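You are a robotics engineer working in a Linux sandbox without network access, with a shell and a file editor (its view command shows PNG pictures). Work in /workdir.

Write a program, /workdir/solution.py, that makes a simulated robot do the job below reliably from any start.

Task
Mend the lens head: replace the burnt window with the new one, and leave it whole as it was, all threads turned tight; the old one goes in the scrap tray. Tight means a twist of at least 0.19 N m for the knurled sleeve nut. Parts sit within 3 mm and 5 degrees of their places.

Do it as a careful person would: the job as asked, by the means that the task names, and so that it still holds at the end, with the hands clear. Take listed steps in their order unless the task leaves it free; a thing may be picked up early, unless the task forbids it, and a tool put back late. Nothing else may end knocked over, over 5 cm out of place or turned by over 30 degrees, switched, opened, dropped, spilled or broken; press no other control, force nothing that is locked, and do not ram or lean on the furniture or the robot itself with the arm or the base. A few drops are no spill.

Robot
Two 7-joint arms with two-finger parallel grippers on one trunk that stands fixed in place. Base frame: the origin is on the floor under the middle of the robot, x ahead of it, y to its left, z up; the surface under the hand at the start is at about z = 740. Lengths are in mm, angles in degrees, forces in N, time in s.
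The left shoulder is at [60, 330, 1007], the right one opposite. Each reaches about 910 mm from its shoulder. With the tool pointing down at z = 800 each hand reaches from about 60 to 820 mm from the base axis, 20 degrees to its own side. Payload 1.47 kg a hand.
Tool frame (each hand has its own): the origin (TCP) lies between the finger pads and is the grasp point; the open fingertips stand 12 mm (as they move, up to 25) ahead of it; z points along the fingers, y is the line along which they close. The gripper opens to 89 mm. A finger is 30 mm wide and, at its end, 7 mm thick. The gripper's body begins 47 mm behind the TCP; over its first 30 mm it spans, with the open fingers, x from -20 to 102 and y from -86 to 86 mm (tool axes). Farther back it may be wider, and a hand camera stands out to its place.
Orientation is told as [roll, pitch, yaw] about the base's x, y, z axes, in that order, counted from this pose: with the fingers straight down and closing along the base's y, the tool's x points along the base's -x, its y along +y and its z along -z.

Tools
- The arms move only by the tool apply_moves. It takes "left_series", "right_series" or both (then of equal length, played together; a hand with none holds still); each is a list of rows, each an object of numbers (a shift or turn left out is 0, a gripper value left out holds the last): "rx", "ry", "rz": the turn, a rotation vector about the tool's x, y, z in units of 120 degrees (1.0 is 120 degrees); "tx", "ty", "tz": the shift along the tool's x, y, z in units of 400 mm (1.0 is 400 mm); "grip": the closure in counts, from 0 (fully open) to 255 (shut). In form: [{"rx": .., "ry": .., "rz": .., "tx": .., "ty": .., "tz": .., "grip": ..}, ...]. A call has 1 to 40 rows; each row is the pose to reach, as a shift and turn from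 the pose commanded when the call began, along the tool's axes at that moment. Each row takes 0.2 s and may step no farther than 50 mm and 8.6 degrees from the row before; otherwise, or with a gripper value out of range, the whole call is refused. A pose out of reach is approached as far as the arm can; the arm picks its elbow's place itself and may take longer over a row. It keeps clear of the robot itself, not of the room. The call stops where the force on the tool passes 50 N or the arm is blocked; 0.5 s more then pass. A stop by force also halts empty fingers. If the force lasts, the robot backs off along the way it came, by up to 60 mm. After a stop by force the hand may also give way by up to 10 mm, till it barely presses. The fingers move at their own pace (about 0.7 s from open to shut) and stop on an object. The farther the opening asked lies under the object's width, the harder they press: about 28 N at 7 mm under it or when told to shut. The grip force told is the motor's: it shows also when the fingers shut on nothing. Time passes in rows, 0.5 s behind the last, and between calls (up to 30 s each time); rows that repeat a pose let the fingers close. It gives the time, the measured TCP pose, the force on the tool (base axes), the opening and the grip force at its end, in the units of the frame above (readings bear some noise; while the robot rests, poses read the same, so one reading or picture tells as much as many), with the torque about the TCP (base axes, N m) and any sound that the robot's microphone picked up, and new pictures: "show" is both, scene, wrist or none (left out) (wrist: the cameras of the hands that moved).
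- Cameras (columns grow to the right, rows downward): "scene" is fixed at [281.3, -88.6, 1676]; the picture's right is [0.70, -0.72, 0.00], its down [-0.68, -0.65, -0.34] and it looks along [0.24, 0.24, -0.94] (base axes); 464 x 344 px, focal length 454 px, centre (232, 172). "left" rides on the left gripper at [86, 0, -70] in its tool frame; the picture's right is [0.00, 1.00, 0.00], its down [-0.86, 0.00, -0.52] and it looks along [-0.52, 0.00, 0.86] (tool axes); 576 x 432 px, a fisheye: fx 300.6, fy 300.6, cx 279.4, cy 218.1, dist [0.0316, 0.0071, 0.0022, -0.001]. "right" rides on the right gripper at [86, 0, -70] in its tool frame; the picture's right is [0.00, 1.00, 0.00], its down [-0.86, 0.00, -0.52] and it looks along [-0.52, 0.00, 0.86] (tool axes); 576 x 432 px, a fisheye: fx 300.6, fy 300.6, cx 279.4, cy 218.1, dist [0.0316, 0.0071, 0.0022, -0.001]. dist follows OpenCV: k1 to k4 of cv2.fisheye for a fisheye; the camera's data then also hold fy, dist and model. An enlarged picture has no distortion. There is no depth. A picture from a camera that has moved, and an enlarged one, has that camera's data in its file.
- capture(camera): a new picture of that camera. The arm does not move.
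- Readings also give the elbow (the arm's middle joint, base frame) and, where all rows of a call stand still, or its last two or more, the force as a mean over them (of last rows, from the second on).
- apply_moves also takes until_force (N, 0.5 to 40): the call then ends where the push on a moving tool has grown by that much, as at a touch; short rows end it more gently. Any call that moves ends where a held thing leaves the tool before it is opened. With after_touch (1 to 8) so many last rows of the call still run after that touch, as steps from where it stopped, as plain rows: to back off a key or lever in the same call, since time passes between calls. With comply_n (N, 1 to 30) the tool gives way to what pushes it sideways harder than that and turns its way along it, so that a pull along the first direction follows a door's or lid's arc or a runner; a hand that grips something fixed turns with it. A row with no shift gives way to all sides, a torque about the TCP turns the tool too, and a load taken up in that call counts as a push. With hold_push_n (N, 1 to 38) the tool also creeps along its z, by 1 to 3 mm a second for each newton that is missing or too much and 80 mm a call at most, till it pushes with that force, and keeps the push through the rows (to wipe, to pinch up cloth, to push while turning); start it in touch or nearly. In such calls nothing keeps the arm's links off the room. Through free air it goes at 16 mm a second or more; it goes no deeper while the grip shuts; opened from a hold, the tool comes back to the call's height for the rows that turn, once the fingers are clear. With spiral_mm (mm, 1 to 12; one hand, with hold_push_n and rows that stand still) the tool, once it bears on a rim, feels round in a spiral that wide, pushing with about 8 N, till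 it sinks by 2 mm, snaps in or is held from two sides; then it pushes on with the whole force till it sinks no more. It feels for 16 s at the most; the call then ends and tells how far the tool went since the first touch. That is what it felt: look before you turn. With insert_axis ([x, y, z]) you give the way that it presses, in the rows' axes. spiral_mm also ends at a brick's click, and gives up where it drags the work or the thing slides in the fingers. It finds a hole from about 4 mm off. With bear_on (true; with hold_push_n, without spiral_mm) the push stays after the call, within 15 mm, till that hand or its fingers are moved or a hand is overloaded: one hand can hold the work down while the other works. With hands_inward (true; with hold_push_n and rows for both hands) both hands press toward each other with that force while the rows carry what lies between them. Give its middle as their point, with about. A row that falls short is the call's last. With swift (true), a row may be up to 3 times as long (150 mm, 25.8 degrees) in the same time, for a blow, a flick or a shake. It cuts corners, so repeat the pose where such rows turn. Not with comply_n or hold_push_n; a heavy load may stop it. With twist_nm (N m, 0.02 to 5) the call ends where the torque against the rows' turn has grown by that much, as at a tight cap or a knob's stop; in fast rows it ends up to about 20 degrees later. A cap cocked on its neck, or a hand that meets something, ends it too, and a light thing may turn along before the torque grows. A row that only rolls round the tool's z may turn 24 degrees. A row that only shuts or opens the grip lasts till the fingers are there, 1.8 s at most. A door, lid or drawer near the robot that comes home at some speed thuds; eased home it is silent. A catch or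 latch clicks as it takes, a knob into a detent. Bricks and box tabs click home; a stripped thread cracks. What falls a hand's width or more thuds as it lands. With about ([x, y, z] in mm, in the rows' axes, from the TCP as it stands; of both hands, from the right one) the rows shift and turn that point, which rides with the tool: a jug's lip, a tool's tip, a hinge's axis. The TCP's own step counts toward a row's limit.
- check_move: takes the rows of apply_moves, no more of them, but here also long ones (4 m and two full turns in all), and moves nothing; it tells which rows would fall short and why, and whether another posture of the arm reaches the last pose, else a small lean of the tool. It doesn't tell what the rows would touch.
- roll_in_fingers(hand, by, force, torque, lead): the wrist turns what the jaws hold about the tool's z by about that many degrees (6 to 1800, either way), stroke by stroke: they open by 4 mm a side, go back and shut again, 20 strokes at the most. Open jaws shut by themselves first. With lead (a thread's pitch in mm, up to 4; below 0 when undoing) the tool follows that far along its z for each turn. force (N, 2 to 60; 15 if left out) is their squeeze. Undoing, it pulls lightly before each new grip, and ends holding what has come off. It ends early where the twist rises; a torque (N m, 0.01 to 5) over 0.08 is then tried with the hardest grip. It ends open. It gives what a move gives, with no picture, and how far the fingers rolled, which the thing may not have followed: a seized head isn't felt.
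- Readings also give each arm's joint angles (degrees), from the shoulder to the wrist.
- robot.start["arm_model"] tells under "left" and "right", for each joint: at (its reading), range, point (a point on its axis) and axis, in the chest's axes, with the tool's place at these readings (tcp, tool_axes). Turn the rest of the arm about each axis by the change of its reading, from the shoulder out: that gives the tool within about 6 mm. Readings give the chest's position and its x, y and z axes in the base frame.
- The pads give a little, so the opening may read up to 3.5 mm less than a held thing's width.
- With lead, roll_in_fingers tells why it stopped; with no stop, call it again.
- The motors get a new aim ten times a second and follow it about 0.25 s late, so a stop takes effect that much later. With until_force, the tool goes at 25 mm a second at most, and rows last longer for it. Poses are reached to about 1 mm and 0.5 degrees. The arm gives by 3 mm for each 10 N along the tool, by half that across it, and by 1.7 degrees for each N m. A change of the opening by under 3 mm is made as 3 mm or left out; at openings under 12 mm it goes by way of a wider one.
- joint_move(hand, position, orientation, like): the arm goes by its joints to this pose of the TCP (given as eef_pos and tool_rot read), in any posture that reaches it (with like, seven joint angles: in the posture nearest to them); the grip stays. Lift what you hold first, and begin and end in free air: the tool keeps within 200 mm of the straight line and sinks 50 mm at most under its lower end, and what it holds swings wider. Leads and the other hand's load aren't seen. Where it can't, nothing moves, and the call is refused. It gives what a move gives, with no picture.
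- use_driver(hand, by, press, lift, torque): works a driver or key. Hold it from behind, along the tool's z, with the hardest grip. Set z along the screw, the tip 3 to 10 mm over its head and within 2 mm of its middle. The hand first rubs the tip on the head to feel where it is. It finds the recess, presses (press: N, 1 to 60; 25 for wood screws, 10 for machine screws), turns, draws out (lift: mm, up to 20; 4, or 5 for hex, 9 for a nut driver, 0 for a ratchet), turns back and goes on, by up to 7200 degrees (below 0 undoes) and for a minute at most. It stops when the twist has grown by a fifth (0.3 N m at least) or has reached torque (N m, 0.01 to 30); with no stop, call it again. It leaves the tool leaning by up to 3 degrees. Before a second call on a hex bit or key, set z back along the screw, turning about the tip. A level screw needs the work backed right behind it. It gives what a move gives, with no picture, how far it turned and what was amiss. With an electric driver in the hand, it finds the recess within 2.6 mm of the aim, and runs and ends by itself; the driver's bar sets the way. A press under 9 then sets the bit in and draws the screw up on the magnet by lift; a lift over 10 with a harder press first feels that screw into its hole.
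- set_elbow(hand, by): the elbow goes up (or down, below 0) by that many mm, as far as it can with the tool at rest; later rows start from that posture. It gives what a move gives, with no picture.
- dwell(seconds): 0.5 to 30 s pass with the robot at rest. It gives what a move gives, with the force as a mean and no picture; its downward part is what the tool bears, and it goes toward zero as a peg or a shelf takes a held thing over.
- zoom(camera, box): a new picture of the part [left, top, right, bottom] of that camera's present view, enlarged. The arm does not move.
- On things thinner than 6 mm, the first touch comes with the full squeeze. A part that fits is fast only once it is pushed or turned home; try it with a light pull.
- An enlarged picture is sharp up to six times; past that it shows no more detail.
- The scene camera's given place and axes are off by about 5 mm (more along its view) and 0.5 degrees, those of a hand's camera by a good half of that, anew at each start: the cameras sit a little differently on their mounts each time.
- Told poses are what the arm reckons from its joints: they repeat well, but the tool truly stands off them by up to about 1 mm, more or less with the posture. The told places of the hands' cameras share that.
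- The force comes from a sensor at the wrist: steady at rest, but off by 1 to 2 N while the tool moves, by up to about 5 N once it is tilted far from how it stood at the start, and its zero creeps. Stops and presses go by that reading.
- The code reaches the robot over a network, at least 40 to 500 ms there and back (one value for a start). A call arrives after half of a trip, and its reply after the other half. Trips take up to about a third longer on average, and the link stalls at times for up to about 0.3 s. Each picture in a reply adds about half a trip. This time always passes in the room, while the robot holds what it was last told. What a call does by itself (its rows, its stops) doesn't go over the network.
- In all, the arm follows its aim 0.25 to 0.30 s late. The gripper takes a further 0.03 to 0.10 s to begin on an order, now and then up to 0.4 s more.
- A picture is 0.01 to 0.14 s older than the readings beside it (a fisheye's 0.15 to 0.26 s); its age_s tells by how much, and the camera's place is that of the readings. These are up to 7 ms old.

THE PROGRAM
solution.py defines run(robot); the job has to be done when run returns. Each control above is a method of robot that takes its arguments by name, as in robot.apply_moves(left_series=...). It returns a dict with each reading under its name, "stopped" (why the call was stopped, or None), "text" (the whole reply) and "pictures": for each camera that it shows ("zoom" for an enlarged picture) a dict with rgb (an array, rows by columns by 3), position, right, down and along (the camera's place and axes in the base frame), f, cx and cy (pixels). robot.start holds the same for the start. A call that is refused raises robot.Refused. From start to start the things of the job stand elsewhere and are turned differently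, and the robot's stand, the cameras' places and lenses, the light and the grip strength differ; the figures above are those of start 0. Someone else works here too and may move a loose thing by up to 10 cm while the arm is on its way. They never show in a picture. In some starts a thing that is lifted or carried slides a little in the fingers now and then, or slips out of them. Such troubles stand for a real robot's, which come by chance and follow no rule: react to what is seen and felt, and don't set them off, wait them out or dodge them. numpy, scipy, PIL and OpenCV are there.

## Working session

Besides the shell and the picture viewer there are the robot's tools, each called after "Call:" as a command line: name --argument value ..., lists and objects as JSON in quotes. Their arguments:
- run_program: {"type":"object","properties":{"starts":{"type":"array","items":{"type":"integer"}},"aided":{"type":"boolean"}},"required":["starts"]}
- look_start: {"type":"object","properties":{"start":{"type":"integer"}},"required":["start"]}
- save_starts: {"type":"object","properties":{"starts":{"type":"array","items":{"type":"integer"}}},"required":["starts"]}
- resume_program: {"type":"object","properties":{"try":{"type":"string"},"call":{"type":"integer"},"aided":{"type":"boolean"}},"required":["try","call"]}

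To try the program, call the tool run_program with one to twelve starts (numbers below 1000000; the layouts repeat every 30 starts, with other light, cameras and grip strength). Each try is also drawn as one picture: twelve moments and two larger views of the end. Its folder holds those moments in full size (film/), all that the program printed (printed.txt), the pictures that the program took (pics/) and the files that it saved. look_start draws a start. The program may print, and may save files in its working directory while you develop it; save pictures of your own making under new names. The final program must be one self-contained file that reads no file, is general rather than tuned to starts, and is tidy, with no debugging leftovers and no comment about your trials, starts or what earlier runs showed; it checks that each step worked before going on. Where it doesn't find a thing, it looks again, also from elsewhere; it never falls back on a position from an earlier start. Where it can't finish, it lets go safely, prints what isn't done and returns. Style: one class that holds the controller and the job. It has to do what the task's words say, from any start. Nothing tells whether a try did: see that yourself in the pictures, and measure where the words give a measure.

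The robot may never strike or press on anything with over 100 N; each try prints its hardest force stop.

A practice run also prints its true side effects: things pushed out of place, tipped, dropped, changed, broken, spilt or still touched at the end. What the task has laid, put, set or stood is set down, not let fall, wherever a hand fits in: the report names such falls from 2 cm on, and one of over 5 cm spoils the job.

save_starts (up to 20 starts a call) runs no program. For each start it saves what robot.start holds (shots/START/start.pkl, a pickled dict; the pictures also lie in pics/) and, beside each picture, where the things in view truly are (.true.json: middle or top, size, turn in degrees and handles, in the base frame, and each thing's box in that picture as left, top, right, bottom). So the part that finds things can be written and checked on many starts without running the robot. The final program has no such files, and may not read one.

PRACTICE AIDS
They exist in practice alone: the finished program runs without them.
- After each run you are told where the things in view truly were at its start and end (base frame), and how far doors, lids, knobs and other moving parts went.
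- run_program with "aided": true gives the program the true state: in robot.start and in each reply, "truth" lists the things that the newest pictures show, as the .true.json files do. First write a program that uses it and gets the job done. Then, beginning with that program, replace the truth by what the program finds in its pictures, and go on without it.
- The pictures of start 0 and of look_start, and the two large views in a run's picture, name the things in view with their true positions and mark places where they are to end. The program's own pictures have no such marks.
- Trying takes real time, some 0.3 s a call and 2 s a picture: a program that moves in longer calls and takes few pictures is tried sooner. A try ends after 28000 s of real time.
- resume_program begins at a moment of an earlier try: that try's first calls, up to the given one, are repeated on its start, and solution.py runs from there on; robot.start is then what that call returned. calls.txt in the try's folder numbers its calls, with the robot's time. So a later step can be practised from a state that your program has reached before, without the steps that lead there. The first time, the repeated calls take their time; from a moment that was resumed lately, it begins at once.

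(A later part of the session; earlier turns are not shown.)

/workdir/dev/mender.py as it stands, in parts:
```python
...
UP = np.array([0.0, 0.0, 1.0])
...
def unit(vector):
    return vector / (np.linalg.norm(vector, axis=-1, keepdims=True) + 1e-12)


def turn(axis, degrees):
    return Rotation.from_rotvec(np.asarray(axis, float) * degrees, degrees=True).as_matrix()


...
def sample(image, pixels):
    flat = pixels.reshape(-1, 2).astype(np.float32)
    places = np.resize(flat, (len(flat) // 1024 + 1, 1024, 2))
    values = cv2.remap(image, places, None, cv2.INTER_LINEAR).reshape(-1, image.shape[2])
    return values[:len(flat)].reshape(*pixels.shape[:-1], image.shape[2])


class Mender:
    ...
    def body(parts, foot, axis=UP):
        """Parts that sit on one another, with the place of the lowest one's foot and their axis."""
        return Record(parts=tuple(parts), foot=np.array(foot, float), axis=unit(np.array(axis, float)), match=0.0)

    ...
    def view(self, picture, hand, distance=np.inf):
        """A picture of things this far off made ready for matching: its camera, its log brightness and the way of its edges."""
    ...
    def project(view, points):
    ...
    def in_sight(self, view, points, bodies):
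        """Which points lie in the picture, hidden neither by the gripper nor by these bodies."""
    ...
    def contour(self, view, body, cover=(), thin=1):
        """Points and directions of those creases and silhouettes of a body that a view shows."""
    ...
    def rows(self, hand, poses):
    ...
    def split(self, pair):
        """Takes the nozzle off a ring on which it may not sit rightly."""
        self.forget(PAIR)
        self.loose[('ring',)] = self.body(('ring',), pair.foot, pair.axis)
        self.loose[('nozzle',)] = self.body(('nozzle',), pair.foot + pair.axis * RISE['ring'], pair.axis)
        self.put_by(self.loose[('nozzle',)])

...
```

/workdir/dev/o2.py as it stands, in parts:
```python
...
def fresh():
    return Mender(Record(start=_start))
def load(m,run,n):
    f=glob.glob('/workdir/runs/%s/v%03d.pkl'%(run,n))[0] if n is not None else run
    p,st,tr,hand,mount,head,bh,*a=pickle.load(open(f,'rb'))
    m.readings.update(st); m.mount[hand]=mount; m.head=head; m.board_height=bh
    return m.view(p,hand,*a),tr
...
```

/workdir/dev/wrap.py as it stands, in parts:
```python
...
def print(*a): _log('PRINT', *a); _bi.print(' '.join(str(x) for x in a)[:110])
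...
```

```bash
cd /workdir; sed -n 950,1411p dev/mender.py
```

```text
        around, tip = (self.hull(body) - middle) @ grasp.rotation, fingertip(grasp.width)
        spots = np.insert(lattice((15, 15), (0.5, 0.5)) + (0, tip - 15), 1, 0, axis=1)
        merit = np.minimum(np.minimum(15 - abs(spots[:, 0]), tip - spots[:, 2]), grasp.depth)
        merit += 0.01 * (spots[:, 2] - abs(spots[:, 0] - grasp.aside))
        for down in -grasp.rotation[2], -attitude(0, grasp.final_pitch)[2]:
            merit[15 * abs(down[0]) + tip * down[2] - spots @ down > (around @ down).max() - 2.8] -= 100
        return middle - grasp.rotation @ spots[merit.argmax()]

    def approaches(self, hand, body):
        """The ways to take a body, each with the pitch in which to set it down again and the tilt that is then left."""
        tilt = angle_between(body.axis, UP)
        if min(tilt, 180 - tilt) < 8:
            yaws = [(self.easy_yaw(hand) + step, False) for step in range(0, 360, 10)]
        else:
            yaws = [(heading(body.axis) + step + skew, step % 180 > 0)
                    for step in (0, 180, 90, 270)[:4 if abs(tilt - 90) < 8 else 2] for skew in (0, -4, 4)]
        for yaw, endwise in yaws:
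            yield yaw, endwise, 0, 0, tilt
            for pitch in () if tilt < 20 or endwise else (0, -25, 65):
                axis = body.axis @ attitude(yaw, pitch)
                left, final_pitch = min((angle_between(attitude(0, final) @ axis, UP), final) for final in range(-25, 66, 5))
                if final_pitch != pitch and (left < 55 or abs(left - 90) < 10 and tilt > 150):
                    yield yaw, endwise, pitch, final_pitch, left

    def plan_grasp(self, hand, body):
        """The clearest way within reach to take a body and bring it nearest to upright."""
        model, obstacles, grasps = self.model(body.parts), self.obstacles(body.parts), []
        for yaw, endwise, pitch, final_pitch, tilt in self.approaches(hand, body):
            for depth, aside, unease in (12, 0, 0), (4, 0, 24), (8, -7, 30), (8, 7, 30):
                grasp = Record(rotation=attitude(yaw, pitch), final_pitch=final_pitch, endwise=endwise, depth=depth,
                               aside=aside, width=model.height if endwise else 2 * model.radius)
                position = self.grip_place(body, grasp)
                strain = max(abs(self.roll_for(hand, position, grasp.rotation)[1]) - 150, 0)
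                cost = 0.6 * tilt + 0.25 * abs(pitch) + unease + 0.05 * abs(wrap(yaw - self.easy_yaw(hand))) + 0.5 * strain
                cost += 2 * max(12 - self.clearance(self.backdrop, position, grasp.rotation, grasp.width + 16, 25), 0)
                room = 15
                for slack in (8, 16):
                    room = min(room, self.clearance(obstacles, position, grasp.rotation, grasp.width + slack, fingertip(grasp.width)))
                    if room > 1.5:
                        grasps.append(Record(**vars(grasp), opening=grasp.width + slack, cost=cost + 60 / room + 16 - slack))
        beyond = []
        for grasp in sorted(grasps, key=lambda grasp: grasp.cost):
            if not any(np.allclose(grasp.rotation, rotation, atol=0.15) for rotation in beyond):
                if self.reaches(hand, self.grip_place(body, grasp), grasp.rotation):
                    return grasp
                beyond.append(grasp.rotation)
        return None

    def behold(self, hand, body, cover=()):
        """A body as it lies now, even if it is loose and has tipped over."""
        seen = self.watch(hand, body, 12, 5, cover)
        if not seen and body.parts in self.loose and len(body.parts) == 1:
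            place, support = self.centre(body), self.hull(body)[:, 2].min()
            others = [other for other in self.known_bodies() if other.parts != body.parts]
            seen = self.identify(self.look(hand, place, 62), body.parts[0], place, support, others)
        if not seen:
            raise RuntimeError(f'the {NAME[body.parts[0]]} is not where it was')
        points = self.hull(seen)
        seen.foot[2] += np.clip((self.ground(points, -8) - points[:, 2]).max(), 0, 4)
        return seen

    def line_up(self, hand, body):
        """Brings the open fingers over a body till it is seen there at rest; gives the grasp and the body as it lies."""
        for _ in range(4):
            grasp = self.plan_grasp(hand, body)
            if not grasp:
                raise RuntimeError(f'the {hand} hand finds no way to take the {NAME[body.parts[0]]}')
            planned, cover = body, self.enclosed(body.parts[-1]) if body.parts[-1] in self.stack else []
            for looks in range(4):
                hover = self.grip_place(body, grasp) + UP * (np.ptp(self.hull(body)[:, 2]) + (20 if cover else 10))
                if not looks or np.linalg.norm(hover - self.pose(hand)[0]) > 2.5:
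                    self.travel(hand, hover, grasp.rotation)
                self.open_to(hand, grasp.opening)
                before, body = body, self.behold(hand, body, cover)
                if apart(body.foot, planned.foot) > 7 or angle_between(body.axis, planned.axis) > 4:
                    break
                if looks and np.linalg.norm(body.foot - before.foot) < 1:
                    return grasp, body
        raise RuntimeError(f'the {NAME[body.parts[0]]} does not keep still')

    def close_in(self, hand, body, grasp):
        """Lowers the open fingers round a body and shuts them on it."""
        position, rotation = self.grip_place(body, grasp), self.pose(hand)[1]
        if self.move(hand, position, pace=5, until_force=5):
            raise RuntimeError(f'the fingers met something on the way to the {NAME[body.parts[0]]}')
        self.settle(hand, position, rotation)
        self.shut_on(hand, grasp.width)

    def draw_off(self, hand, body, rise=8):
        """Lifts a gripped body without ever pulling hard; tells whether it came."""
        position = self.pose(hand)[0]
        goal = position + UP * rise
        self.note_load(hand, body)
        while self.move(hand, goal, pace=3, until_force=8):
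            if self.pose(hand)[0][2] < position[2] + 1.5:
                self.load = None
                return False
            position = self.pose(hand)[0]
            goal[:2] = position[:2]
        self.loose.pop(body.parts, None)
        if body.parts == self.askew:
            self.askew = None
        self.stack = tuple(part for part in self.stack if part not in body.parts)
        return True

    def pick(self, hand, body):
        if hand not in self.calibrated:
            self.calibrate(hand)
        grasp, body = self.line_up(hand, body)
        self.close_in(hand, body, grasp)
        if not self.draw_off(hand, body):
            raise RuntimeError(f'the {NAME[body.parts[0]]} is stuck')
        return grasp

    def squared(self, rotation):
        """The rotation near this one that holds a nearly upright load quite upright."""
        axis = rotation @ self.load.axis
        tilt = angle_between(axis, UP)
        return turn(unit(np.cross(axis, UP)), tilt) @ rotation if 0.8 < tilt < 35 and rotation[2, 2] < -0.95 else rotation

    def resting(self, hand, place, rotation):
        """Where the TCP is when the load, in this rotation, rests on a place."""
        hanging = self.held(hand, rotation)
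        return place - np.r_[self.centre(hanging)[:2], self.hull(hanging)[:, 2].min()]

    def free_place(self, hand, pitch):
        """A bare place near the head, and a rotation in which the hand has room there, also to tip up a lying load later."""
        obstacles = np.vstack([self.obstacles(), self.backdrop])
        standing = np.vstack([obstacles[obstacles[:, 2] > self.board_height + 12][::2], *self.blocked])
        places = self.cells(self.board_height)[::3, ::3][self.inland[::3, ::3] > 38]
        room = np.array([apart(standing, place).min() for place in places])
        cost = apart(places, self.head) + 0.3 * (places - self.head)[:, 0] + 3 * np.maximum(65 - room, 0)
        cost += 0.5 * np.maximum(apart(places, SHOULDER['right']) - 480, 0) + 1000 * (room < 42)
        for body in self.loose.values():
            cost += 2 * np.maximum(150 - apart(places, self.centre(body)), 0) * (body.axis[2] < 0.98)
        for _ in range(12):
            place = places[cost.argmin()]
            if cost.min() > 1000:
                break
            cost[apart(places, place) < 35] = np.inf
            for step in 0, 30, 60, -30, 90, -60, 120, 150, 180, 210:
                rotation = attitude((self.easy_yaw(hand) if pitch <= 0 else 100 * SIDE[hand]) + step * SIDE[hand], pitch)
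                poses, axis, gap = [(self.resting(hand, place, rotation), rotation)], rotation @ self.load.axis, self.gap(hand)
                if abs(axis[2]) < 0.5:
                    poses.append((place + UP * 35, attitude(heading(-axis))))
                if all(self.clearance(obstacles, *pose, gap + 16, fingertip(gap)) > 14 for pose in poses) and self.reaches(hand, *poses[0]):
                    return place, rotation
        raise RuntimeError('there is no free place on the board')

    def set_down(self, hand, place, rotation, doubt=5):
        """Lowers the load on a place till it touches, lets go and rises."""
        rotation = self.squared(rotation)
        position = self.resting(hand, place, rotation)
        self.travel(hand, position + UP * (doubt + 28), rotation)
        touched = self.move(hand, position + UP * doubt, pace=5, until_force=5)
        if touched and self.pose(hand)[0][2] > position[2] + doubt + 6:
            self.blocked.append(place + UP * 20)
            self.move(hand, position + UP * (doubt + 45))
            raise RuntimeError('something is in the way where the part was to go')
        if not touched and not self.move(hand, position - UP * (doubt + 3), pace=2, until_force=3.5):
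            raise RuntimeError('the part touched nothing where it was to go')
        body = self.held(hand)
        self.let_go(hand)
        self.loose[body.parts] = body

    def let_go(self, hand):
        """Opens the fingers and draws them up clear of what they held."""
        rise = np.ptp(self.hull(self.held(hand))[:, 2]) + 14 if self.load else 60
        self.open_to(hand, min(self.gap(hand) + 15, 88))
        self.load = None
        self.move(hand, self.pose(hand)[0] + UP * rise, pace=15)

    def park(self, hand, pitch=0):
        """Sets the load down on a free place and sees how it came to rest."""
        parts = self.load.parts
        place, rotation = self.free_place(hand, pitch)
        self.travel(hand, self.resting(hand, place, rotation) + UP * 34, rotation)
        self.check_load(hand)
        self.set_down(hand, place, rotation)
        self.loose[parts] = self.behold(hand, self.loose[parts])

    def taker(self, body):
        """The hand that can take a body, if there is one."""
        return next((hand for hand in self.hands_for(body.foot) if self.plan_grasp(hand, body)), None)

    def make_room(self, body):
        """Puts by the parts that lie on a body or keep the fingers from it; gives the hand that can then take it."""
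        centre = self.centre(body)
        for other in sorted(self.loose.values(), key=lambda other: apart(self.centre(other), centre)):
            distance = apart(self.centre(other), centre)
            if other.parts == body.parts or self.in_tray(other) or distance > 140:
                continue
            if distance < 35 and self.centre(other)[2] > centre[2] or not self.taker(body):
                hand = self.taker(other)
                if hand:
                    self.park(hand, self.pick(hand, other).final_pitch)
        hand = self.taker(body)
        if not hand:
            if body.parts in self.loose and body.parts != self.askew:
                self.drag_clear(self.hands_for(body.foot)[0], body)
            raise RuntimeError(f'no hand found a way to take the {NAME[body.parts[0]]} where it lay')
        return hand

    def drag_clear(self, hand, body):
        """Draws a body a little way into the open, with the fingertips resting on its top."""
        points, obstacles = self.hull(body), self.obstacles(body.parts)
        standing = obstacles[obstacles[:, 2] > points[:, 2].min() + 6]
        position = points[points[:, 2] > points[:, 2].max() - 2].mean(0) + UP * fingertip(10)
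        shifts = [35 * turn(UP, way)[:, 0] for way in range(0, 360, 15)]
        shifts = [shift for shift in shifts if self.ground(position + shift, -25) >= self.board_height]
        rotations = [attitude(self.easy_yaw(hand) + step) for step in range(0, 360, 15)]
        room = [min(self.clearance(np.vstack([obstacles, self.backdrop]), position, rotation, 10, 35), 15) for rotation in rotations]
        if not shifts or max(room) < 3:
            return
        self.travel(hand, position + UP * 25, rotations[np.argmax(room)])
        self.open_to(hand, 10)
        if self.move(hand, position - UP * 6, pace=2, until_force=2):
            shift = max(shifts, key=lambda shift: apart(standing, self.centre(body) + shift).min())
            self.move(hand, self.pose(hand)[0] + shift, pace=2, hold_push_n=4)
        self.move(hand, self.pose(hand)[0] + UP * 40, pace=10)

    def put_by(self, body):
        """Moves a body to a free place on the board, tipping it toward upright on the way."""
        hand = self.make_room(body)
        self.park(hand, self.pick(hand, body).final_pitch)

    # ------------------------------------------------------------------ the job

    def unscrew(self):
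        """Turns the nut off its thread and puts it by. A nut that binds at the thread's start is first turned on a little."""
        hand = 'right'
        grasp, nut = self.line_up(hand, self.top)
        seat, tip = self.seated(('nut',)).foot[2], self.hull(self.seated(('nozzle',)))[:, 2].max()
        self.tight = False
        self.roll(hand, STROKE / 2 - self.wound(hand))
        self.close_in(hand, nut, grasp)
        undone = nut.foot[2] - seat
        for _ in range(14):
            if self.screw(hand, -STROKE, twist_nm=0.15 if undone > THREAD_LENGTH / 2 else 1):
                self.regrip(hand, 0, grasp)
                self.screw(hand, 90, twist_nm=0.15)
            else:
                undone = min(undone + STROKE / 360 * THREAD_PITCH, THREAD_LENGTH)
                nut.foot = np.r_[self.pose(hand)[0][:2], seat + undone]
                if undone > THREAD_LENGTH - 0.6 and self.draw_off(hand, nut, tip + 12 - nut.foot[2]):
                    return self.park(hand)
            self.regrip(hand, STROKE / 2, grasp)
        raise RuntimeError('the sleeve nut does not come off')

    def screw(self, hand, degrees, press=0.0, **options):
        """Turns the gripped nut, following its thread; tells whether the twist ended the turn."""
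        return self.roll(hand, degrees, degrees / 360 * THREAD_PITCH + press, **options)

    def regrip(self, hand, wound, grasp):
        """Takes the nut anew with the wrist turned back. The grip has drawn the hand toward the nut's axis, so it stays there."""
        position = self.pose(hand)[0]
        self.open_to(hand, grasp.width + 11)
        position[2] = self.pose(hand)[0][2]
        self.roll(hand, wound - self.wound(hand))
        self.settle(hand, position, attitude(yaw_of(self.pose(hand)[1])))
        self.shut_on(hand, grasp.width)

    def screw_tight(self):
        """Turns the nut down its thread till the twist shows that it is tight."""
        hand = 'right'
        grasp, nut = self.line_up(hand, self.top)
        remaining = (nut.foot[2] - self.seated(('nut',)).foot[2]) * 360 / THREAD_PITCH
        self.roll(hand, -STROKE / 2 - self.wound(hand))
        zero = self.twist(hand)
        self.close_in(hand, nut, grasp)
        for stroke in range(9):
            if stroke:
                self.regrip(hand, -STROKE / 2, grasp)
            remaining -= STROKE
            if self.screw(hand, STROKE, 0 if stroke else 0.8, pace=23.5 if remaining > 180 else 8, twist_nm=0.15):
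                break
        for _ in range(40):
            if self.twist(hand) - zero > TIGHT:
                self.tight = True
                break
            if self.wound(hand) > STROKE / 2 + 10:
                self.regrip(hand, STROKE / 4, grasp)
            self.roll(hand, 2)
        self.let_go(hand)
        self.inspect(hand)
        proud = self.top.parts == ('nut',) and self.top.foot[2] > self.seated(('nut',)).foot[2] + THREAD_LENGTH / 2
        if not self.tight or self.stack[-1] != 'nut' or proud:
            self.tight = False
            if proud:
                self.unscrew()
            raise RuntimeError('the sleeve nut did not run down tight')

    def twist(self, hand):
        """The torque that resists a tightening turn."""
        return -float(np.dot(self.readings[hand + '_ft_torque'], self.pose(hand)[1][:, 2]))

    def scrap(self):
        """Carries the burnt window to the tray and sets it down there."""
        if self.tray is None:
            raise RuntimeError('the scrap tray is not to be seen')
        body = self.place_of('burnt') or self.seated(('burnt',))
        hand = min(SIDE, key=lambda hand: apart(self.tray.floor, SHOULDER[hand]))
        if body.parts in self.loose:
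            self.make_room(body)
            if body.axis[2] < 0.98 or hand not in self.hands_for(body.foot) or not self.plan_grasp(hand, body):
                return self.put_by(body)
        self.pick(hand, body)
        for _ in range(4):
            expected = self.tray.floor
            self.travel(hand, self.resting(hand, expected + UP * 75, self.home(hand)), self.home(hand))
            if not self.map_tray(self.look(hand), [self.held(hand)]):
                raise RuntimeError('the scrap tray is not where it was')
            if apart(self.tray.floor, expected) < 4:
                break
        self.check_load(hand)
        self.set_down(hand, self.tray.floor, self.home(hand))
        self.move(hand, self.pose(hand)[0] + UP * 50)
        body = self.watch(hand, self.loose[('burnt',)], lean=5)
        if not (body and self.map_tray(self.look(hand)) and self.in_tray(body)):
            raise RuntimeError('the burnt window is not seen in the tray')
        self.loose[body.parts], self.scrapped = body, True

    def split(self, pair):
        """Takes the nozzle off a ring on which it may not sit rightly."""
        self.forget(PAIR)
        self.loose[('ring',)] = self.body(('ring',), pair.foot, pair.axis)
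        self.loose[('nozzle',)] = self.body(('nozzle',), pair.foot + pair.axis * RISE['ring'], pair.axis)
        self.put_by(self.loose[('nozzle',)])

    def fit_on(self, part):
        """Fetches a part and lowers it onto its seat on the head."""
        body = self.place_of(part)
        if not body:
            raise RuntimeError(f'the {NAME[part]} is not to be found')
        if body.parts == PAIR and (4 < angle_between(body.axis, UP) < 45 or self.troubles_with('ring')):
            return self.split(body)
        if body.axis[2] < 0.98:
            return self.put_by(body)
        hand = self.make_room(body)
        if part == 'new':
            self.window = part
        self.pick(hand, body)
        for _ in range(3):
            if self.lower_onto_head(hand):
                break
        else:
            raise RuntimeError(f'the {NAME[part]} does not go onto its seat')
        self.let_go(hand)
        self.stack = self.chain(body.parts[-1])
        self.inspect(hand)
        if self.stack[-1] != body.parts[-1]:
            raise RuntimeError(f'the {NAME[part]} does not sit in its place')

    def lower_onto_head(self, hand):
        """Lines the load up over the head by sight and lowers it by touch; tells whether it reached its seat."""
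        stack, rotation = self.body(self.stack, self.head), self.home(hand)
        above = self.hull(stack)[:, 2].max() + 12
        for looks in range(4):
            rotation = self.squared(rotation)
            self.travel(hand, np.r_[self.head[:2], above] - rotation @ self.load.foot, rotation)
            self.check_load(hand)
            stack = self.watch(hand, stack, 12, 0.3, [self.held(hand)])
            if not stack:
                raise RuntimeError('the lens head is not where it was')
            self.head = np.r_[stack.foot[:2], np.clip(stack.foot[2], self.board_height - 3, self.board_height + 3)]
            if apart(self.held(hand).foot, stack.foot) < 2 and angle_between(self.held(hand).axis, UP) < 1.5:
                break
        seat = self.seated(self.load.parts).foot + UP * (THREAD_LENGTH if self.load.parts == ('nut',) else 0)
        position = seat - self.pose(hand)[1] @ self.load.foot
        hover = position + UP * (above - 8 - seat[2])
        self.settle(hand, hover, rotation)
        home = position[2] + (3 if self.load.parts == ('nut',) else 2)
        self.move(hand, position - UP * 4, pace=2.5, until_force=4)
        if home <= self.pose(hand)[0][2] < home + 6:
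            self.call('apply_moves', **{hand + '_series': [{'tz': 0.0}] * 2}, hold_push_n=6, spiral_mm=4)
        if self.pose(hand)[0][2] < home:
            return True
        self.move(hand, hover, pace=5)
        return False

    def troubles_with(self, part):
        return sum(NAME[part] in text for text in self.troubles)

    def next_step(self):
        """Does the one thing that the state of the work calls for; tells whether any was left."""
        top, burnt = self.stack[-1], self.place_of('burnt')
        if burnt and self.in_tray(burnt) and not self.scrapped:
            self.scrapped, self.fell_in = self.fell_in or not self.taker(burnt), True
        if self.askew:
            self.put_by(self.loose[self.askew])
            self.inspect('right')
        elif 'burnt' in self.stack and top == 'nut':
            self.unscrew()
        elif 'burnt' in self.stack and top != 'burnt':
            self.put_by(self.seated(self.stack[3:]))
        elif top == 'burnt' or burnt and not self.scrapped and (self.tight or self.troubles_with('burnt') < 3):
            self.scrap()
        elif top != 'nut':
            self.fit_on({'neck': 'new', 'new': 'ring', 'ring': 'nozzle', 'nozzle': 'nut'}[top])
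        elif not self.tight:
            self.screw_tight()
        elif not self.scrapped:
            raise RuntimeError('the burnt window is not to be found')
        else:
            return False
        return True

    def empty_hand(self):
        """Sets down what the working hand still holds, and opens it. A load that has sunk in the fingers may rest already."""
        hand = self.hand
        if hand is None:
            return
        self.call('dwell', seconds=1)
        if self.load and self.gap(hand) < self.grip - 4:
            self.load.foot[2] += 15
            if self.gap(hand) < 8 or self.move(hand, self.pose(hand)[0] - UP * 5, pace=2, until_force=3):
                self.load = None
        if self.load:
            self.set_down(hand, *self.free_place(hand, 0), doubt=22)
        else:
            if self.readings[hand + '_finger_force'] > 5:
                self.open_to(hand, min(self.gap(hand) + 15, 88))
            position = self.pose(hand)[0]
            self.move(hand, np.r_[position[:2], max(position[2], self.board_height + 200)], pace=20)
            self.open_to(hand, 70)

    def run(self):
        sure = False
        for _ in range(60):
            try:
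                if not sure:
                    self.empty_hand()
                    if not self.calibrated:
                        self.retire('left')
                    self.take_stock()
                    sure = True
                if not self.next_step():
                    break
            except Exception as trouble:
                print('Taking stock again:', trouble)
                sure = False
                self.troubles.append(str(trouble))
                if len(self.troubles) > 20 or self.troubles[-4:].count(str(trouble)) == 4:
                    break
        self.finish()

    def finish(self):
        """Clears the hands and tells what, if anything, is not done."""
        for step in self.empty_hand, lambda: self.retire(self.hand or 'right'):
            try:
                step()
            except Exception as trouble:
                print('While clearing the hands:', trouble)
        undone = [text for text, done in (('the burnt window is not in the scrap tray', self.scrapped),
                                          ('the new window is not in the head', 'new' in self.stack),
                                          ('the head is not whole', self.stack[-1] == 'nut'),
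                                          ('the sleeve nut is not tightened on the new window', self.tight)) if not done]
        print('Not done: ' + '; '.join(undone) if undone else 'The lens head is mended.')


def run(robot):
    Mender(robot).run()
```

```bash
cd /workdir; cat dev/build.sh; cat dev/wrap.py; cat dev/scen7.py; cat dev/ed.py; cat dev/lg.sh; cat dev/show.py; cat dev/o2.py; cat dev/tight.sh
```

```text
#!/bin/bash
# build.sh [scenario file]
cd /workdir/dev; python - "$@" <<'PY'
import sys,ast
w=open('wrap.py').read()
if len(sys.argv)>1: w=w.replace('#SCENARIO',open(sys.argv[1]).read())
s=open('mender.py').read()+w; ast.parse(s); open('../solution.py','w').write(s)
PY


# ======================= dev harness (not part of the final program) =======================
import pickle as _pk, time as _tm, traceback as _tb, builtins as _bi
from PIL import Image as _Im
np.set_printoptions(precision=1, suppress=True, linewidth=220)
_TN = {'burnt': 'burnt window', 'new': 'new window', 'ring': 'air ring', 'nozzle': 'copper nozzle', 'nut': 'knurled sleeve nut', 'body': 'lens head'}
_L = open('log.txt', 'w'); _S = Record(truth={}, prev={}, n=0, depth=0, m=None, calls=0)
def _log(*a): _bi.print('  ' * _S.depth + ' '.join(str(x) for x in a), file=_L); _L.flush()
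def print(*a): _log('PRINT', *a); _bi.print(' '.join(str(x) for x in a)[:110])
def _fmt(v):
    if isinstance(v, Record) and hasattr(v, 'parts'):
        s = '<%s %s tilt %.1f hd %.0f m %.2f' % ('+'.join(v.parts), v.foot, angle_between(v.axis, UP), heading(v.axis), v.match)
        t = _S.truth.get(_TN.get(v.parts[0]))
        if t and v.match and 'foot_top_z' in t:
            c = _S.m.centre(_S.m.body(v.parts[:1], v.foot, v.axis)); e = c - t['centre']
            e[2] = v.foot[2] - t['foot_top_z'][0] if (t.get('tilt') or 0) < 3 else e[2]
            s += ' err %s truetilt %s' % (e, t.get('tilt'))
        return s + '>'
    if isinstance(v, Record) and hasattr(v, 'picture'): return 'view%d' % getattr(v, 'n', -1)
    if isinstance(v, Record) and hasattr(v, 'final_pitch'): return 'grasp(yaw %.0f pitch %.0f->%.0f end %s depth %d open %.0f cost %.0f)' % (wrap(yaw_of(v.rotation)), np.degrees(np.arctan2(v.rotation[2, 0], -v.rotation[2, 2])), v.final_pitch, v.endwise, v.depth, v.opening, v.cost)
    if isinstance(v, np.ndarray) and v.shape == (3, 3): return 'R(yaw %.0f pitch %.1f)' % (wrap(yaw_of(v)), np.degrees(np.arctan2(v[2, 0], -v[2, 2])))
    if isinstance(v, (list, tuple)): return '(' + ', '.join(_fmt(x) for x in v[:5]) + (' ..' if len(v) > 5 else '') + ')'
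    if isinstance(v, float): return '%.1f' % v
    return str(v)
def _note_truth(r):
    ch = []
    for t in r.get('truth') or []:
        if 'centre' not in t or any(a in t['name'] for a in ('shirt',)): continue
        n = t['name']; _S.truth[n] = t; v = (np.array(t['centre']), t.get('tilt') or 0)
        if n in _S.prev and (abs(v[0] - _S.prev[n][0]).max() > 1.5 or abs(v[1] - _S.prev[n][1]) > 1.5):
            ch.append('%s %s t%s' % (n.split()[-1] if 'window' not in n else n.split()[0], v[0].astype(int), v[1])); _S.prev[n] = v
        _S.prev.setdefault(n, v)
    return '; '.join(ch)
class Dev(Mender):
    def call(self, control, **a):
        _S.calls += 1
        try: r = super().call(control, **a)
        except self.robot.Refused as e: _log('REFUSED', control, e); raise
        ch = _note_truth(r)
        if control == 'apply_moves':
            h = 'left' if 'left_series' in a else 'right'; s = self.readings; rows = a[h + '_series']
            ex = [l[:300 if "spiral_mm" in a else 90] for l in r['text'].split('\n') if not l.startswith(('time_s', 'left_', 'right_', 'chest')) and 'joints allow' not in l]
            _log('#%d %.1f' % (_S.calls, s['time_s']), h[0], len(rows), 'g%s' % rows[0]['grip'] if 'grip' in rows[0] else '', s[h + '_eef_pos'], s[h + '_tool_rot'], 'F', s[h + '_ft_force'], 'Tz', s[h + '_ft_torque'][2], 'gap', s[h + '_finger_gap'], 'J7', s[h + '_joint angles'][6], 'el', int(s[h + '_elbow'][2]), ex or '', ch)
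        elif ch: _log('truth:', ch)
        return r
    def reaches(self, *a):
        _S.calls += 1; return super().reaches(*a)
    def view(self, picture, hand, *a):
        v = super().view(picture, hand, *a); _S.n += 1; v.n = _S.n
        if SAVE: _pk.dump((picture, {k: x for k, x in self.readings.items() if k.startswith(('left', 'right', 'time'))}, dict(_S.truth), hand, self.mount[hand].copy(), self.head, self.board_height, *a), open('v%03d.pkl' % _S.n, 'wb'))
        return v
    def recognise(self, view, guesses, reach, depth, lean=0.0, cover=(), least=GOOD_MATCH):
        body = self.best_fit(view, guesses, reach, depth, lean, cover); col = self.right_colours(view, body, cover)
        _log('recognise', _fmt(view), _fmt(body), 'colour', col, 'least %.2f' % least)
        return body if body.match > least and col else None
def _trace(name, brief=False):
    f = getattr(Dev, name)
    def g(self, *a, **k):
        if not brief: _log('>', name, _fmt(a))
        _S.depth += 1; t0 = _tm.process_time()
        try: r = f(self, *a, **k)
        finally: _S.depth -= 1
        if r is not None or brief: _log('<', name, _fmt(a) if brief else '', '=', _fmt(r), 'cpu %.1f' % (_tm.process_time() - t0))
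        if name == 'calibrate': _log('mount', self.mount, 'head', self.head, 'true', _S.truth.get('lens head', {}).get('centre'))
        if name in ('inspect', 'take_stock'): _log('stack', self.stack, 'askew', self.askew, 'head', self.head, 'loose', _fmt(list(self.loose.values())), 'plate', self.plate)
        if name == 'map_tray': _log('tray', self.tray, _S.truth.get('scrap tray', {}).get('centre'))
        if name == 'check_load': _log('load', self.load.foot, np.degrees(self.load.axis[:2]))
        return r
    setattr(Dev, name, g)
for _n in 'make_room find_head calibrate feel_height inspect survey spot take_stock behold check_load line_up close_in draw_off pick set_down let_go park put_by unscrew screw_tight scrap fit_on lower_onto_head empty_hand retire finish identify'.split(): _trace(_n)
for _n in 'circle_head uppermost sweep plan_grasp free_place likely_places map_tray reaches'.split(): _trace(_n, True)
SAVE = True
def hooks(m): pass
#SCENARIO
def run(robot):
    _note_truth(robot.start); m = _S.m = Dev(robot); hooks(m)
    try: m.run()
    except Exception: _log(_tb.format_exc()); _bi.print('CRASH', _tb.format_exc()[-400:])
    _log('END', m.readings['time_s'], 'cpu', _tm.process_time(), {k: (v['centre'], v.get('tilt'), v.get('yaw')) for k, v in _S.truth.items()})
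import os, re
def hooks(m):
    n = int(re.search(r'start(\d+)', os.getcwd())[1]); rng = np.random.default_rng(n); kind = n % 3
    st = Record(bias=None, k=0)
    lower, check, plan, play, drag = m.lower_onto_head, m.check_load, m.plan_grasp, m.play, m.drag_clear
    if kind == 0:   # a sideways error in seating
        def lower_onto_head(hand):
            a = rng.uniform(0, 6.28); st.bias = rng.uniform(1.5, 3.5) * np.array([np.cos(a), np.sin(a), 0]) * (1 if st.k < 6 else 0); st.k += 1; _log('BIAS', st.bias)
            try: return lower(hand)
            finally: st.bias = None
        def check_load(hand):
            check(hand)
            if st.bias is not None: m.load.foot = m.load.foot + st.bias
        m.lower_onto_head, m.check_load = lower_onto_head, check_load
    if kind == 1:   # no grasp for a loose part, once each; the first lifts are dropped to give odd poses
        done = set(); draw = m.draw_off
        def plan_grasp(hand, body):
            if body.parts in m.loose and body.parts not in done and not m.in_tray(body) and body.parts != m.askew: return None
            return plan(hand, body)
        def drag_clear(hand, body):
            done.add(body.parts); _log('DRAG', _fmt(body)); return drag(hand, body)
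        room = m.make_room
        def make_room(body):
            if body.parts in m.loose and body.parts not in done:
                drag_clear(m.hands_for(body.foot)[0], body); raise RuntimeError('dragged %s' % (body.parts,))
            return room(body)
        def draw_off(hand, body, *a):
            ok = draw(hand, body, *a)
            if ok:
                st.k += 1
                if st.k in (1, 2, 3) and rng.random() < 0.75:
                    a = rng.uniform(0, 6.28); p = m.pose(hand)[0]; m.move(hand, np.r_[p[:2], 950])
                    m.move(hand, np.r_[m.head[:2] + np.array([-abs(np.cos(a)) * 52, np.sin(a) * 72]), 930]); _log('DROP', _fmt(m.held(hand)))
                    m.call('apply_moves', **{hand + '_series': [{'grip': 0}]}); m.load = None; raise RuntimeError('dropped on purpose %d' % st.k)
            return ok
        m.make_room, m.draw_off = make_room, draw_off
    if kind == 2:   # the load sinks out of the fingers just over its seat, and they shut again
        settle = m.settle; seen = set()
        def settle2(hand, position, rotation):
            settle(hand, position, rotation)
            if m.load and m.load.parts not in seen and m.load.parts != ('nut',):
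                seen.add(m.load.parts); _log('SINK', m.load.parts)
                m.call('apply_moves', **{hand + '_series': [{'grip': counts(50)}]}); m.call('apply_moves', **{hand + '_series': [{'grip': 255}]})
                raise RuntimeError('sunk on purpose %s' % (m.load.parts,))
        m.settle = settle2
P='/workdir/dev/mender.py'
s=open(P).read()
def rep(a,b,n=1):
    global s
    assert s.count(a)==n,(s.count(a),a)
    s=s.replace(a,b)
def between(a,b,new):
    global s
    assert s.count(a)==1,(s.count(a),a)
    i=s.index(a); j=s.index(b,i)
    s=s[:i]+new+s[j:]
def save():
    import ast; ast.parse(s); open(P,'w').write(s)
#!/bin/bash
# lg.sh run from to [grep-pattern] [width]
sed -n "$2,$3p" /workdir/runs/$1/log.txt | grep -E "${4:-.}" | sed -E "s/\['stopped in (row [0-9]+).*: the (force|torque).*'\]/STOP \1/; s/ truetilt / tt/g; s/ colour / /; s/ least.*//; s/ cpu [0-9.]+//; s/ +/ /g" | cut -c1-${5:-200}
from o2 import *
m=fresh(); ims=[]
for a in sys.argv[3:]:
    run,ns=a.split(':')
    for n in ns.split(','):
        v,tr=load(m,run,int(n)); im=draw(m,v); cv2.putText(im,run+':'+n,(5,15),0,0.5,(255,0,255),1); ims.append(im)
mont(ims,int(sys.argv[1]),'/workdir/pics/show.png',float(sys.argv[2]))
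"""offline helpers for dev/mender.py on saved views"""
import sys; sys.path.insert(0,'/workdir/dev')
import pickle, glob, time, numpy as np, cv2
from mender import *
np.set_printoptions(precision=1, suppress=True, linewidth=200)
TN={'burnt':'burnt window','new':'new window','ring':'air ring','nozzle':'copper nozzle','nut':'knurled sleeve nut','body':'lens head'}
_start=pickle.load(open('/workdir/shots/1/start.pkl','rb'))
def fresh():
    return Mender(Record(start=_start))
def load(m,run,n):
    f=glob.glob('/workdir/runs/%s/v%03d.pkl'%(run,n))[0] if n is not None else run
    p,st,tr,hand,mount,head,bh,*a=pickle.load(open(f,'rb'))
    m.readings.update(st); m.mount[hand]=mount; m.head=head; m.board_height=bh
    return m.view(p,hand,*a),tr
def old(m,f):
    p,st,tr=pickle.load(open(f,'rb')); h='left' if '_left' in f else 'right'
    m.readings.update(st)
    return m.view(p,h),tr
def tfoot(tr,part):
    if part=='neck': return tfoot(tr,'body')+[0,0,57.5]
    t=tr[TN[part]]; return np.array(t['centre'][:2]+[t['foot_top_z'][0]],float)
def draw(m,v,bodies=(),cover=()):
    im=(255*(v.picture['rgb']/255.)**0.7).astype(np.uint8)
    for b in bodies:
        P,T=m.contour(v,b,cover)
        for u,w in m.project(v,P): cv2.circle(im,(int(u*16),int(w*16)),14,(0,255,0),-1,cv2.LINE_AA,4)
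    return im
def mont(ims,cols,out,scale=1):
    h=max(i.shape[0] for i in ims); w=max(i.shape[1] for i in ims)
    ims=[np.pad(i,((0,h-i.shape[0]),(0,w-i.shape[1]),(0,0))) for i in ims]; ims+=[ims[0]*0]*(-len(ims)%cols)
    im=np.vstack([np.hstack(ims[i:i+cols]) for i in range(0,len(ims),cols)])[...,::-1]
    cv2.imwrite(out,cv2.resize(im,None,fx=scale,fy=scale,interpolation=cv2.INTER_AREA))
for d in "$@"; do echo "== $d"; awk '/^> screw_tight/{f=1} f&&/torque grew/{g=1} g&&/^ *#/{print} g&&/let_go/{exit}' $d/log.txt | sed -E 's/\[.stopped.*//' | awk '{for(i=1;i<=NF;i++){if($i=="Tz")t=$(i+1); if($i=="J7")j=$(i+1)}; printf "%s@%s ", t, j} END{print ""}'; done
```

```bash
cd /workdir/dev; python show.py 2 0.8 024_start139:45,629 024_start136:41,360; grep -nE "< identify.*nut" ../runs/024_start139/log.txt | head -20 | cut -c1-200; grep -nE "< identify.*nut" ../runs/024_start136/log.txt | head -20 | cut -c1-200
```

```text
182:      < identify  = <nut [528.7 390.7 761.6] tilt 57.8 hd 0 m 0.67 err [399.3 607.7   9.2] truetilt 90> cpu 7.2
237:      < identify  = <nut [216.6 209.2 761.7] tilt 51.3 hd 180 m 0.92 err [ 45.7 426.2  11.7] truetilt 90> cpu 5.4
1206:      < identify  = <nut [221.9 201.7 767.9] tilt 51.3 hd 180 m 0.91 err [ 51.  418.8  17.9] truetilt 90> cpu 4.6
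2189:      < identify  = <nut [218.7 200.8 763.8] tilt 51.2 hd 180 m 0.91 err [ 47.8 417.8  13.8] truetilt 90> cpu 4.1
2478:      < identify  = <nut [536.9 400.3 754.9] tilt 58.1 hd 0 m 0.69 err [408.5 617.4   2.4] truetilt 90> cpu 5.7
2835:      < identify  = <nut [232.5 186.8 781.1] tilt 51.4 hd -180 m 0.92 err [ 62.6 403.8  31. ] truetilt 90> cpu 4.4
2886:      < identify  = <nut [613.3 358.3 797.4] tilt 54.3 hd 90 m 0.88 err [463.2 596.   46.3] truetilt 90> cpu 5.1
3178:      < identify  = <nut [530.5 387.6 765.7] tilt 58.1 hd 0 m 0.68 err [402.2 604.6  13.2] truetilt 90> cpu 4.7
3550:      < identify  = <nut [235.4 201.3 784.4] tilt 51.1 hd 180 m 0.89 err [ 65.5 418.3  34.5] truetilt 90> cpu 4.1
3591:      < identify  = <nut [631.2 376.1 773. ] tilt 54.3 hd 90 m 0.85 err [482.1 613.8  21.9] truetilt 90> cpu 4.8
3879:      < identify  = <nut [530.8 391.  764.6] tilt 58.1 hd 0 m 0.70 err [403.5 607.   12.1] truetilt 90> cpu 5.0
216:      < identify  = <nut [332.6 268.6 782.2] tilt 51.3 hd -180 m 0.85 err [-583.3 2515.6  771.1] truetilt 90> cpu 5.7
262:      < identify  = <nut [301.3 146.  741.3] tilt 70.3 hd -180 m 0.67 err [-618.8 2393.   722.9] truetilt 90> cpu 7.9
358:      < identify  = <nut [652.2 348.  775. ] tilt 37.7 hd 90 m 0.69 err [-243.7 2610.6  768.1] truetilt 90> cpu 8.0
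363:      < identify  = <nut [593.3 398.7 739.7] tilt 55.9 hd 0 m 0.67 err [-281.6 2645.8  727. ] truetilt 90> cpu 5.4
483:      < identify  = <nut [444.2 381.2 759.8] tilt 59.4 hd -180 m 0.67 err [-473.7 2628.2  745.8] truetilt 90> cpu 5.3
732:      < identify  = <nut [334.4 385.6 776.5] tilt 99.4 hd 15 m 0.61 err [-537.2 2638.9  745.3] truetilt 90> cpu 5.0
745:      < identify  = <nut [439.1 361.  761.4] tilt 34.8 hd 90 m 0.74 err [-457.  2622.6  755.4] truetilt 90> cpu 6.3
1008:      < identify  = <nut [297.6 168.9 737.1] tilt 73.4 hd -180 m 0.71 err [-622.8 2415.9  717.4] truetilt 90> cpu 5.6
1225:      < identify  = <nut [330.5 265.7 779.5] tilt 51.4 hd -180 m 0.84 err [-585.4 2512.7  768.5] truetilt 90> cpu 4.1
1267:      < identify  = <nut [300.  142.4 745. ] tilt 70.4 hd -180 m 0.70 err [-620.  2389.3  726.5] truetilt 90> cpu 5.6
1657:      < identify  = <nut [335.1 387.3 777.7] tilt 101.2 hd 13 m 0.62 err [-536.6 2640.1  745.8] truetilt 90> cpu 5.4
1662:      < identify  = <nut [286.7 -47.8 766.6] tilt 89.9 hd -92 m 0.61 err [-610.3 2173.7  739.7] truetilt 90> cpu 6.6
1675:      < identify  = <nut [438.7 363.8 760.5] tilt 34.7 hd 90 m 0.75 err [-457.4 2625.3  754.4] truetilt 90> cpu 5.9
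1706:      < identify  = <nut [580.1 352.9 770.8] tilt 37.0 hd 90 m 0.69 err [-315.9 2615.2  764.2] truetilt 90> cpu 4.9
1858:      < identify  = <nut [298.2 169.2 739.6] tilt 73.3 hd -180 m 0.70 err [-622.3 2416.2  719.9] truetilt 90> cpu 5.0
2007:      < identify  = <nut [332.3 238.6 781.6] tilt 51.4 hd -180 m 0.83 err [-583.6 2485.5  770.5] truetilt 90> cpu 5.0
2056:      < identify  = <nut [302.9 142.5 751.8] tilt 70.2 hd -180 m 0.71 err [-617.1 2389.4  733.5] truetilt 90> cpu 5.9
2106:      < identify  = <nut [592.1 398.6 740.1] tilt 55.8 hd 0 m 0.66 err [-282.8 2645.7  727.5] truetilt 90> cpu 3.8
2111:      < identify  = <nut [651.5 353.8 770.9] tilt 37.5 hd 90 m 0.68 err [-244.5 2616.4  764.1] truetilt 90> cpu 4.1
2225:      < identify  = <nut [458.5 344.  783.3] tilt 59.3 hd -180 m 0.67 err [-459.4 2590.9  769.3] truetilt 90> cpu 5.9
```

View /workdir/pics/show.png

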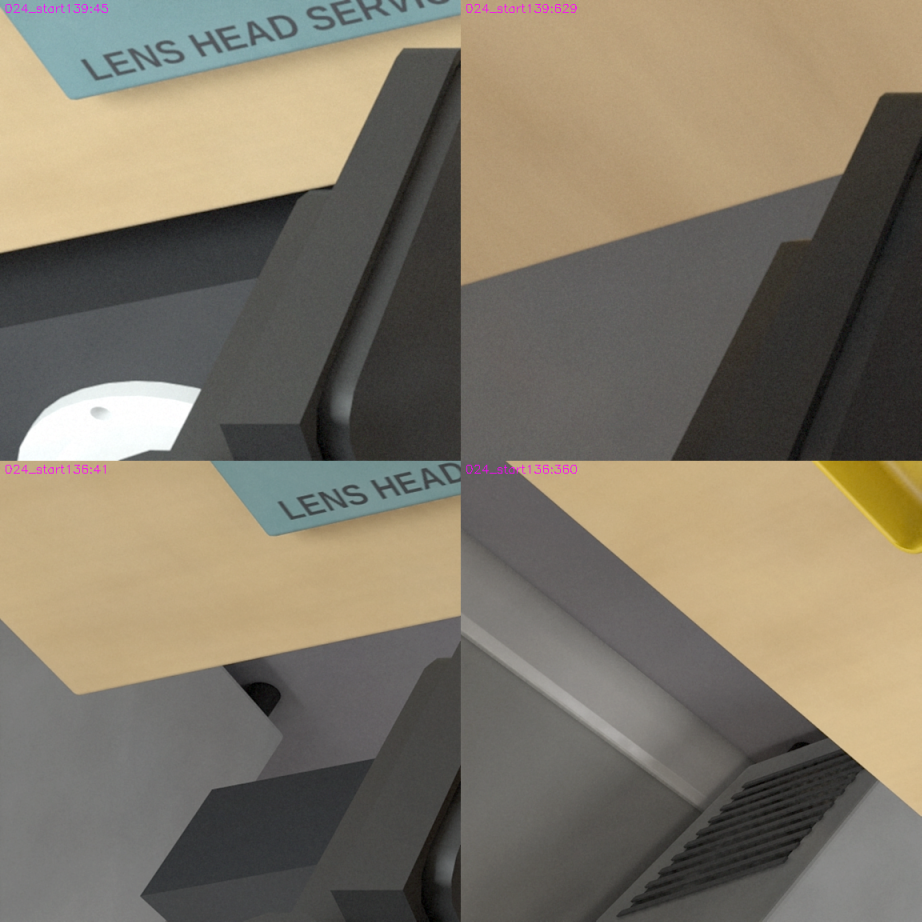

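```bash
cd /workdir/dev; cat > t14.py <<'EOF'
from o2 import *
import re, os, random
pat=re.compile(r'recognise view(\d+) <(\S+) \[\s*(\S+)\s+(\S+)\s+(\S+)\s*\] tilt (\S+) hd (\S+) m (\S+)(?: err \[\s*(\S+)\s+(\S+)\s+(\S+)\s*\] truetilt (\S+))?> colour (\w+)')
m=fresh(); rows=[]
random.seed(1)
for run in sys.argv[1:]:
    L=[pat.search(l) for l in open('/workdir/runs/%s/log.txt'%run)]
    L=[x for x in L if x and x[13]=='True' and float(x[8])>0.55 and x[9]]
    true=[x for x in L if np.hypot(float(x[9]),float(x[10]))<15]; false=[x for x in L if np.hypot(float(x[9]),float(x[10]))>=40]
    for kind,S in (('T',random.sample(true,min(40,len(true)))),('F',random.sample(false,min(25,len(false))))):
        for x in S:
            if not os.path.exists('/workdir/runs/%s/v%03d.pkl'%(run,int(x[1]))): continue
            v,tr=load(m,run,int(x[1]))
            b=m.body(x[2].split('+'),[float(x[k]) for k in (3,4,5)],turn(UP,float(x[7]))@turn((0,1,0),float(x[6]))@UP)
            P,T=m.contour(v,b)
            if len(P)<20: continue
            d=unit(m.project(v,P+0.3*T)-m.project(v,P)); an=abs(((d[:,0]+1j*d[:,1])**2).mean())
            hull=m.hull(b); sh=m.in_sight(v,hull,[]).mean()
            rows.append((kind,run,int(x[1]),x[2],float(x[8]),len(P),an,sh))
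for k in 'TF':
    R=[r for r in rows if r[0]==k]
    print(k,len(R),'aniso pct',np.percentile([r[6] for r in R],[0,10,50,90,99,100])*100,'shown pct',np.percentile([r[7] for r in R],[0,1,10,50,90,100])*100)
for r in sorted([r for r in rows if r[0]=='T'],key=lambda r:-r[6])[:8]: print(r)
for r in sorted([r for r in rows if r[0]=='T'],key=lambda r:r[7])[:8]: print(r)
for r in sorted([r for r in rows if r[0]=='F'],key=lambda r:r[6]): print('%s %s v%d %s m%.2f n%d an%.2f shown%.2f'%r)
EOF
python t14.py 024_start139 024_start136 024_start130 024_start133 023_start120 023_start121 023_start91 2>&1 | tail -90
```

```text
T 280 aniso pct [ 0.2  1.9  9.2 17.3 39.8 59.2] shown pct [ 89.   93.3  97.4 100.  100.  100. ]
F 53 aniso pct [ 8.6 51.1 58.6 71.3 81.  86.5] shown pct [ 24.6  26.3  37.1  92.7 100.  100. ]
('T', '024_start133', 85, 'nozzle', 0.79, 312, np.float64(0.5915361434355673), np.float64(1.0))
('T', '024_start133', 85, 'nozzle', 0.79, 312, np.float64(0.5915361434355673), np.float64(1.0))
('T', '024_start136', 176, 'ring', 0.73, 328, np.float64(0.4318347617807262), np.float64(1.0))
('T', '024_start130', 97, 'nozzle', 0.79, 234, np.float64(0.3883743053695937), np.float64(1.0))
('T', '024_start130', 99, 'nozzle', 0.85, 239, np.float64(0.37975124388945625), np.float64(0.9322033898305084))
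('T', '024_start136', 172, 'nozzle', 0.59, 347, np.float64(0.3495842380307128), np.float64(1.0))
('T', '024_start136', 172, 'nozzle', 0.6, 371, np.float64(0.3490969667918302), np.float64(1.0))
('T', '024_start136', 173, 'nozzle', 0.57, 374, np.float64(0.33059371425565315), np.float64(1.0))
('T', '023_start120', 50, 'nut', 0.72, 281, np.float64(0.10068358364611128), np.float64(0.8902439024390244))
('T', '023_start120', 11, 'nut', 0.79, 285, np.float64(0.08697728403990046), np.float64(0.89198606271777))
('T', '024_start130', 99, 'nozzle', 0.85, 239, np.float64(0.37975124388945625), np.float64(0.9322033898305084))
('T', '023_start120', 48, 'nut', 0.69, 291, np.float64(0.11917248568771673), np.float64(0.9337979094076655))
('T', '024_start136', 221, 'ring+nozzle', 0.91, 280, np.float64(0.1275428614594367), np.float64(0.9443954104148279))
('T', '023_start120', 38, 'ring+nozzle', 0.78, 293, np.float64(0.021927947391748387), np.float64(0.9505736981465137))
('T', '023_start121', 11, 'nut', 0.77, 301, np.float64(0.14496644391741442), np.float64(0.9512195121951219))
('T', '023_start91', 90, 'ring', 0.77, 339, np.float64(0.03456103242053061), np.float64(0.9532258064516129))
F 024_start139 v323 ring+nozzle m0.84 n413 an0.09 shown1.00
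F 024_start133 v98 ring+nozzle m0.96 n365 an0.10 shown1.00
F 023_start91 v71 nozzle m0.91 n312 an0.12 shown1.00
F 024_start136 v153 nut m0.59 n139 an0.30 shown0.69
F 024_start136 v396 nut m0.57 n270 an0.43 shown1.00
F 024_start136 v357 nut m0.61 n278 an0.51 shown0.92
F 024_start139 v45 nut m0.58 n101 an0.53 shown0.28
F 024_start136 v444 nut m0.62 n334 an0.54 shown1.00
F 024_start136 v43 nut m0.57 n335 an0.54 shown1.00
F 024_start136 v444 nut m0.57 n336 an0.54 shown1.00
F 024_start136 v495 nut m0.58 n334 an0.54 shown1.00
F 024_start136 v310 nut m0.58 n334 an0.54 shown1.00
F 024_start136 v511 nut m0.60 n320 an0.55 shown1.00
F 024_start139 v754 nut m0.58 n320 an0.55 shown1.00
F 024_start139 v847 nut m0.59 n320 an0.55 shown1.00
F 024_start139 v582 nut m0.60 n320 an0.56 shown1.00
F 024_start139 v356 nut m0.59 n335 an0.56 shown1.00
F 024_start139 v145 nut m0.59 n336 an0.56 shown1.00
F 024_start136 v166 nut m0.62 n321 an0.57 shown1.00
F 024_start136 v446 nut m0.56 n321 an0.57 shown1.00
F 024_start136 v357 nut m0.65 n306 an0.58 shown0.93
F 024_start139 v728 nut m0.60 n321 an0.58 shown1.00
F 024_start136 v543 nut m0.67 n303 an0.58 shown0.93
F 024_start136 v201 nut m0.61 n336 an0.58 shown1.00
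F 024_start139 v399 nut m0.59 n321 an0.59 shown1.00
F 024_start136 v556 nut m0.58 n333 an0.59 shown1.00
F 024_start139 v458 nut m0.59 n93 an0.59 shown0.25
F 024_start136 v556 nut m0.58 n333 an0.59 shown1.00
F 024_start139 v190 nut m0.60 n314 an0.59 shown0.99
F 024_start136 v356 nut m0.56 n249 an0.60 shown0.69
F 024_start139 v379 nut m0.63 n293 an0.62 shown0.84
F 024_start139 v227 nut m0.59 n262 an0.62 shown0.69
F 024_start136 v320 nut m0.63 n306 an0.62 shown0.94
F 024_start139 v679 nut m0.58 n299 an0.63 shown0.91
F 024_start139 v898 nut m0.60 n289 an0.64 shown0.96
F 024_start136 v268 nut m0.70 n286 an0.67 shown0.86
F 024_start136 v213 nut m0.71 n255 an0.67 shown0.63
F 024_start136 v456 nut m0.71 n284 an0.68 shown0.85
F 024_start139 v700 nut m0.68 n268 an0.68 shown0.82
F 024_start139 v666 nut m0.62 n275 an0.69 shown0.81
F 024_start136 v443 nut m0.83 n209 an0.69 shown0.31
F 024_start139 v464 nut m0.59 n226 an0.69 shown0.79
F 024_start136 v464 nut m0.66 n225 an0.69 shown0.79
F 024_start139 v805 nut m0.66 n229 an0.70 shown0.85
F 024_start136 v41 nut m0.85 n208 an0.71 shown0.31
F 024_start130 v32 nut m0.73 n245 an0.71 shown0.80
F 024_start139 v634 nut m0.66 n240 an0.71 shown0.86
F 024_start139 v270 nut m0.62 n242 an0.71 shown0.86
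F 024_start136 v199 nut m0.56 n215 an0.72 shown0.62
F 024_start139 v393 nut m0.58 n204 an0.73 shown0.31
F 024_start139 v367 nut m0.64 n251 an0.73 shown0.74
F 024_start139 v228 nut m0.65 n239 an0.76 shown0.69
F 024_start139 v616 nut m0.92 n177 an0.87 shown0.29
```

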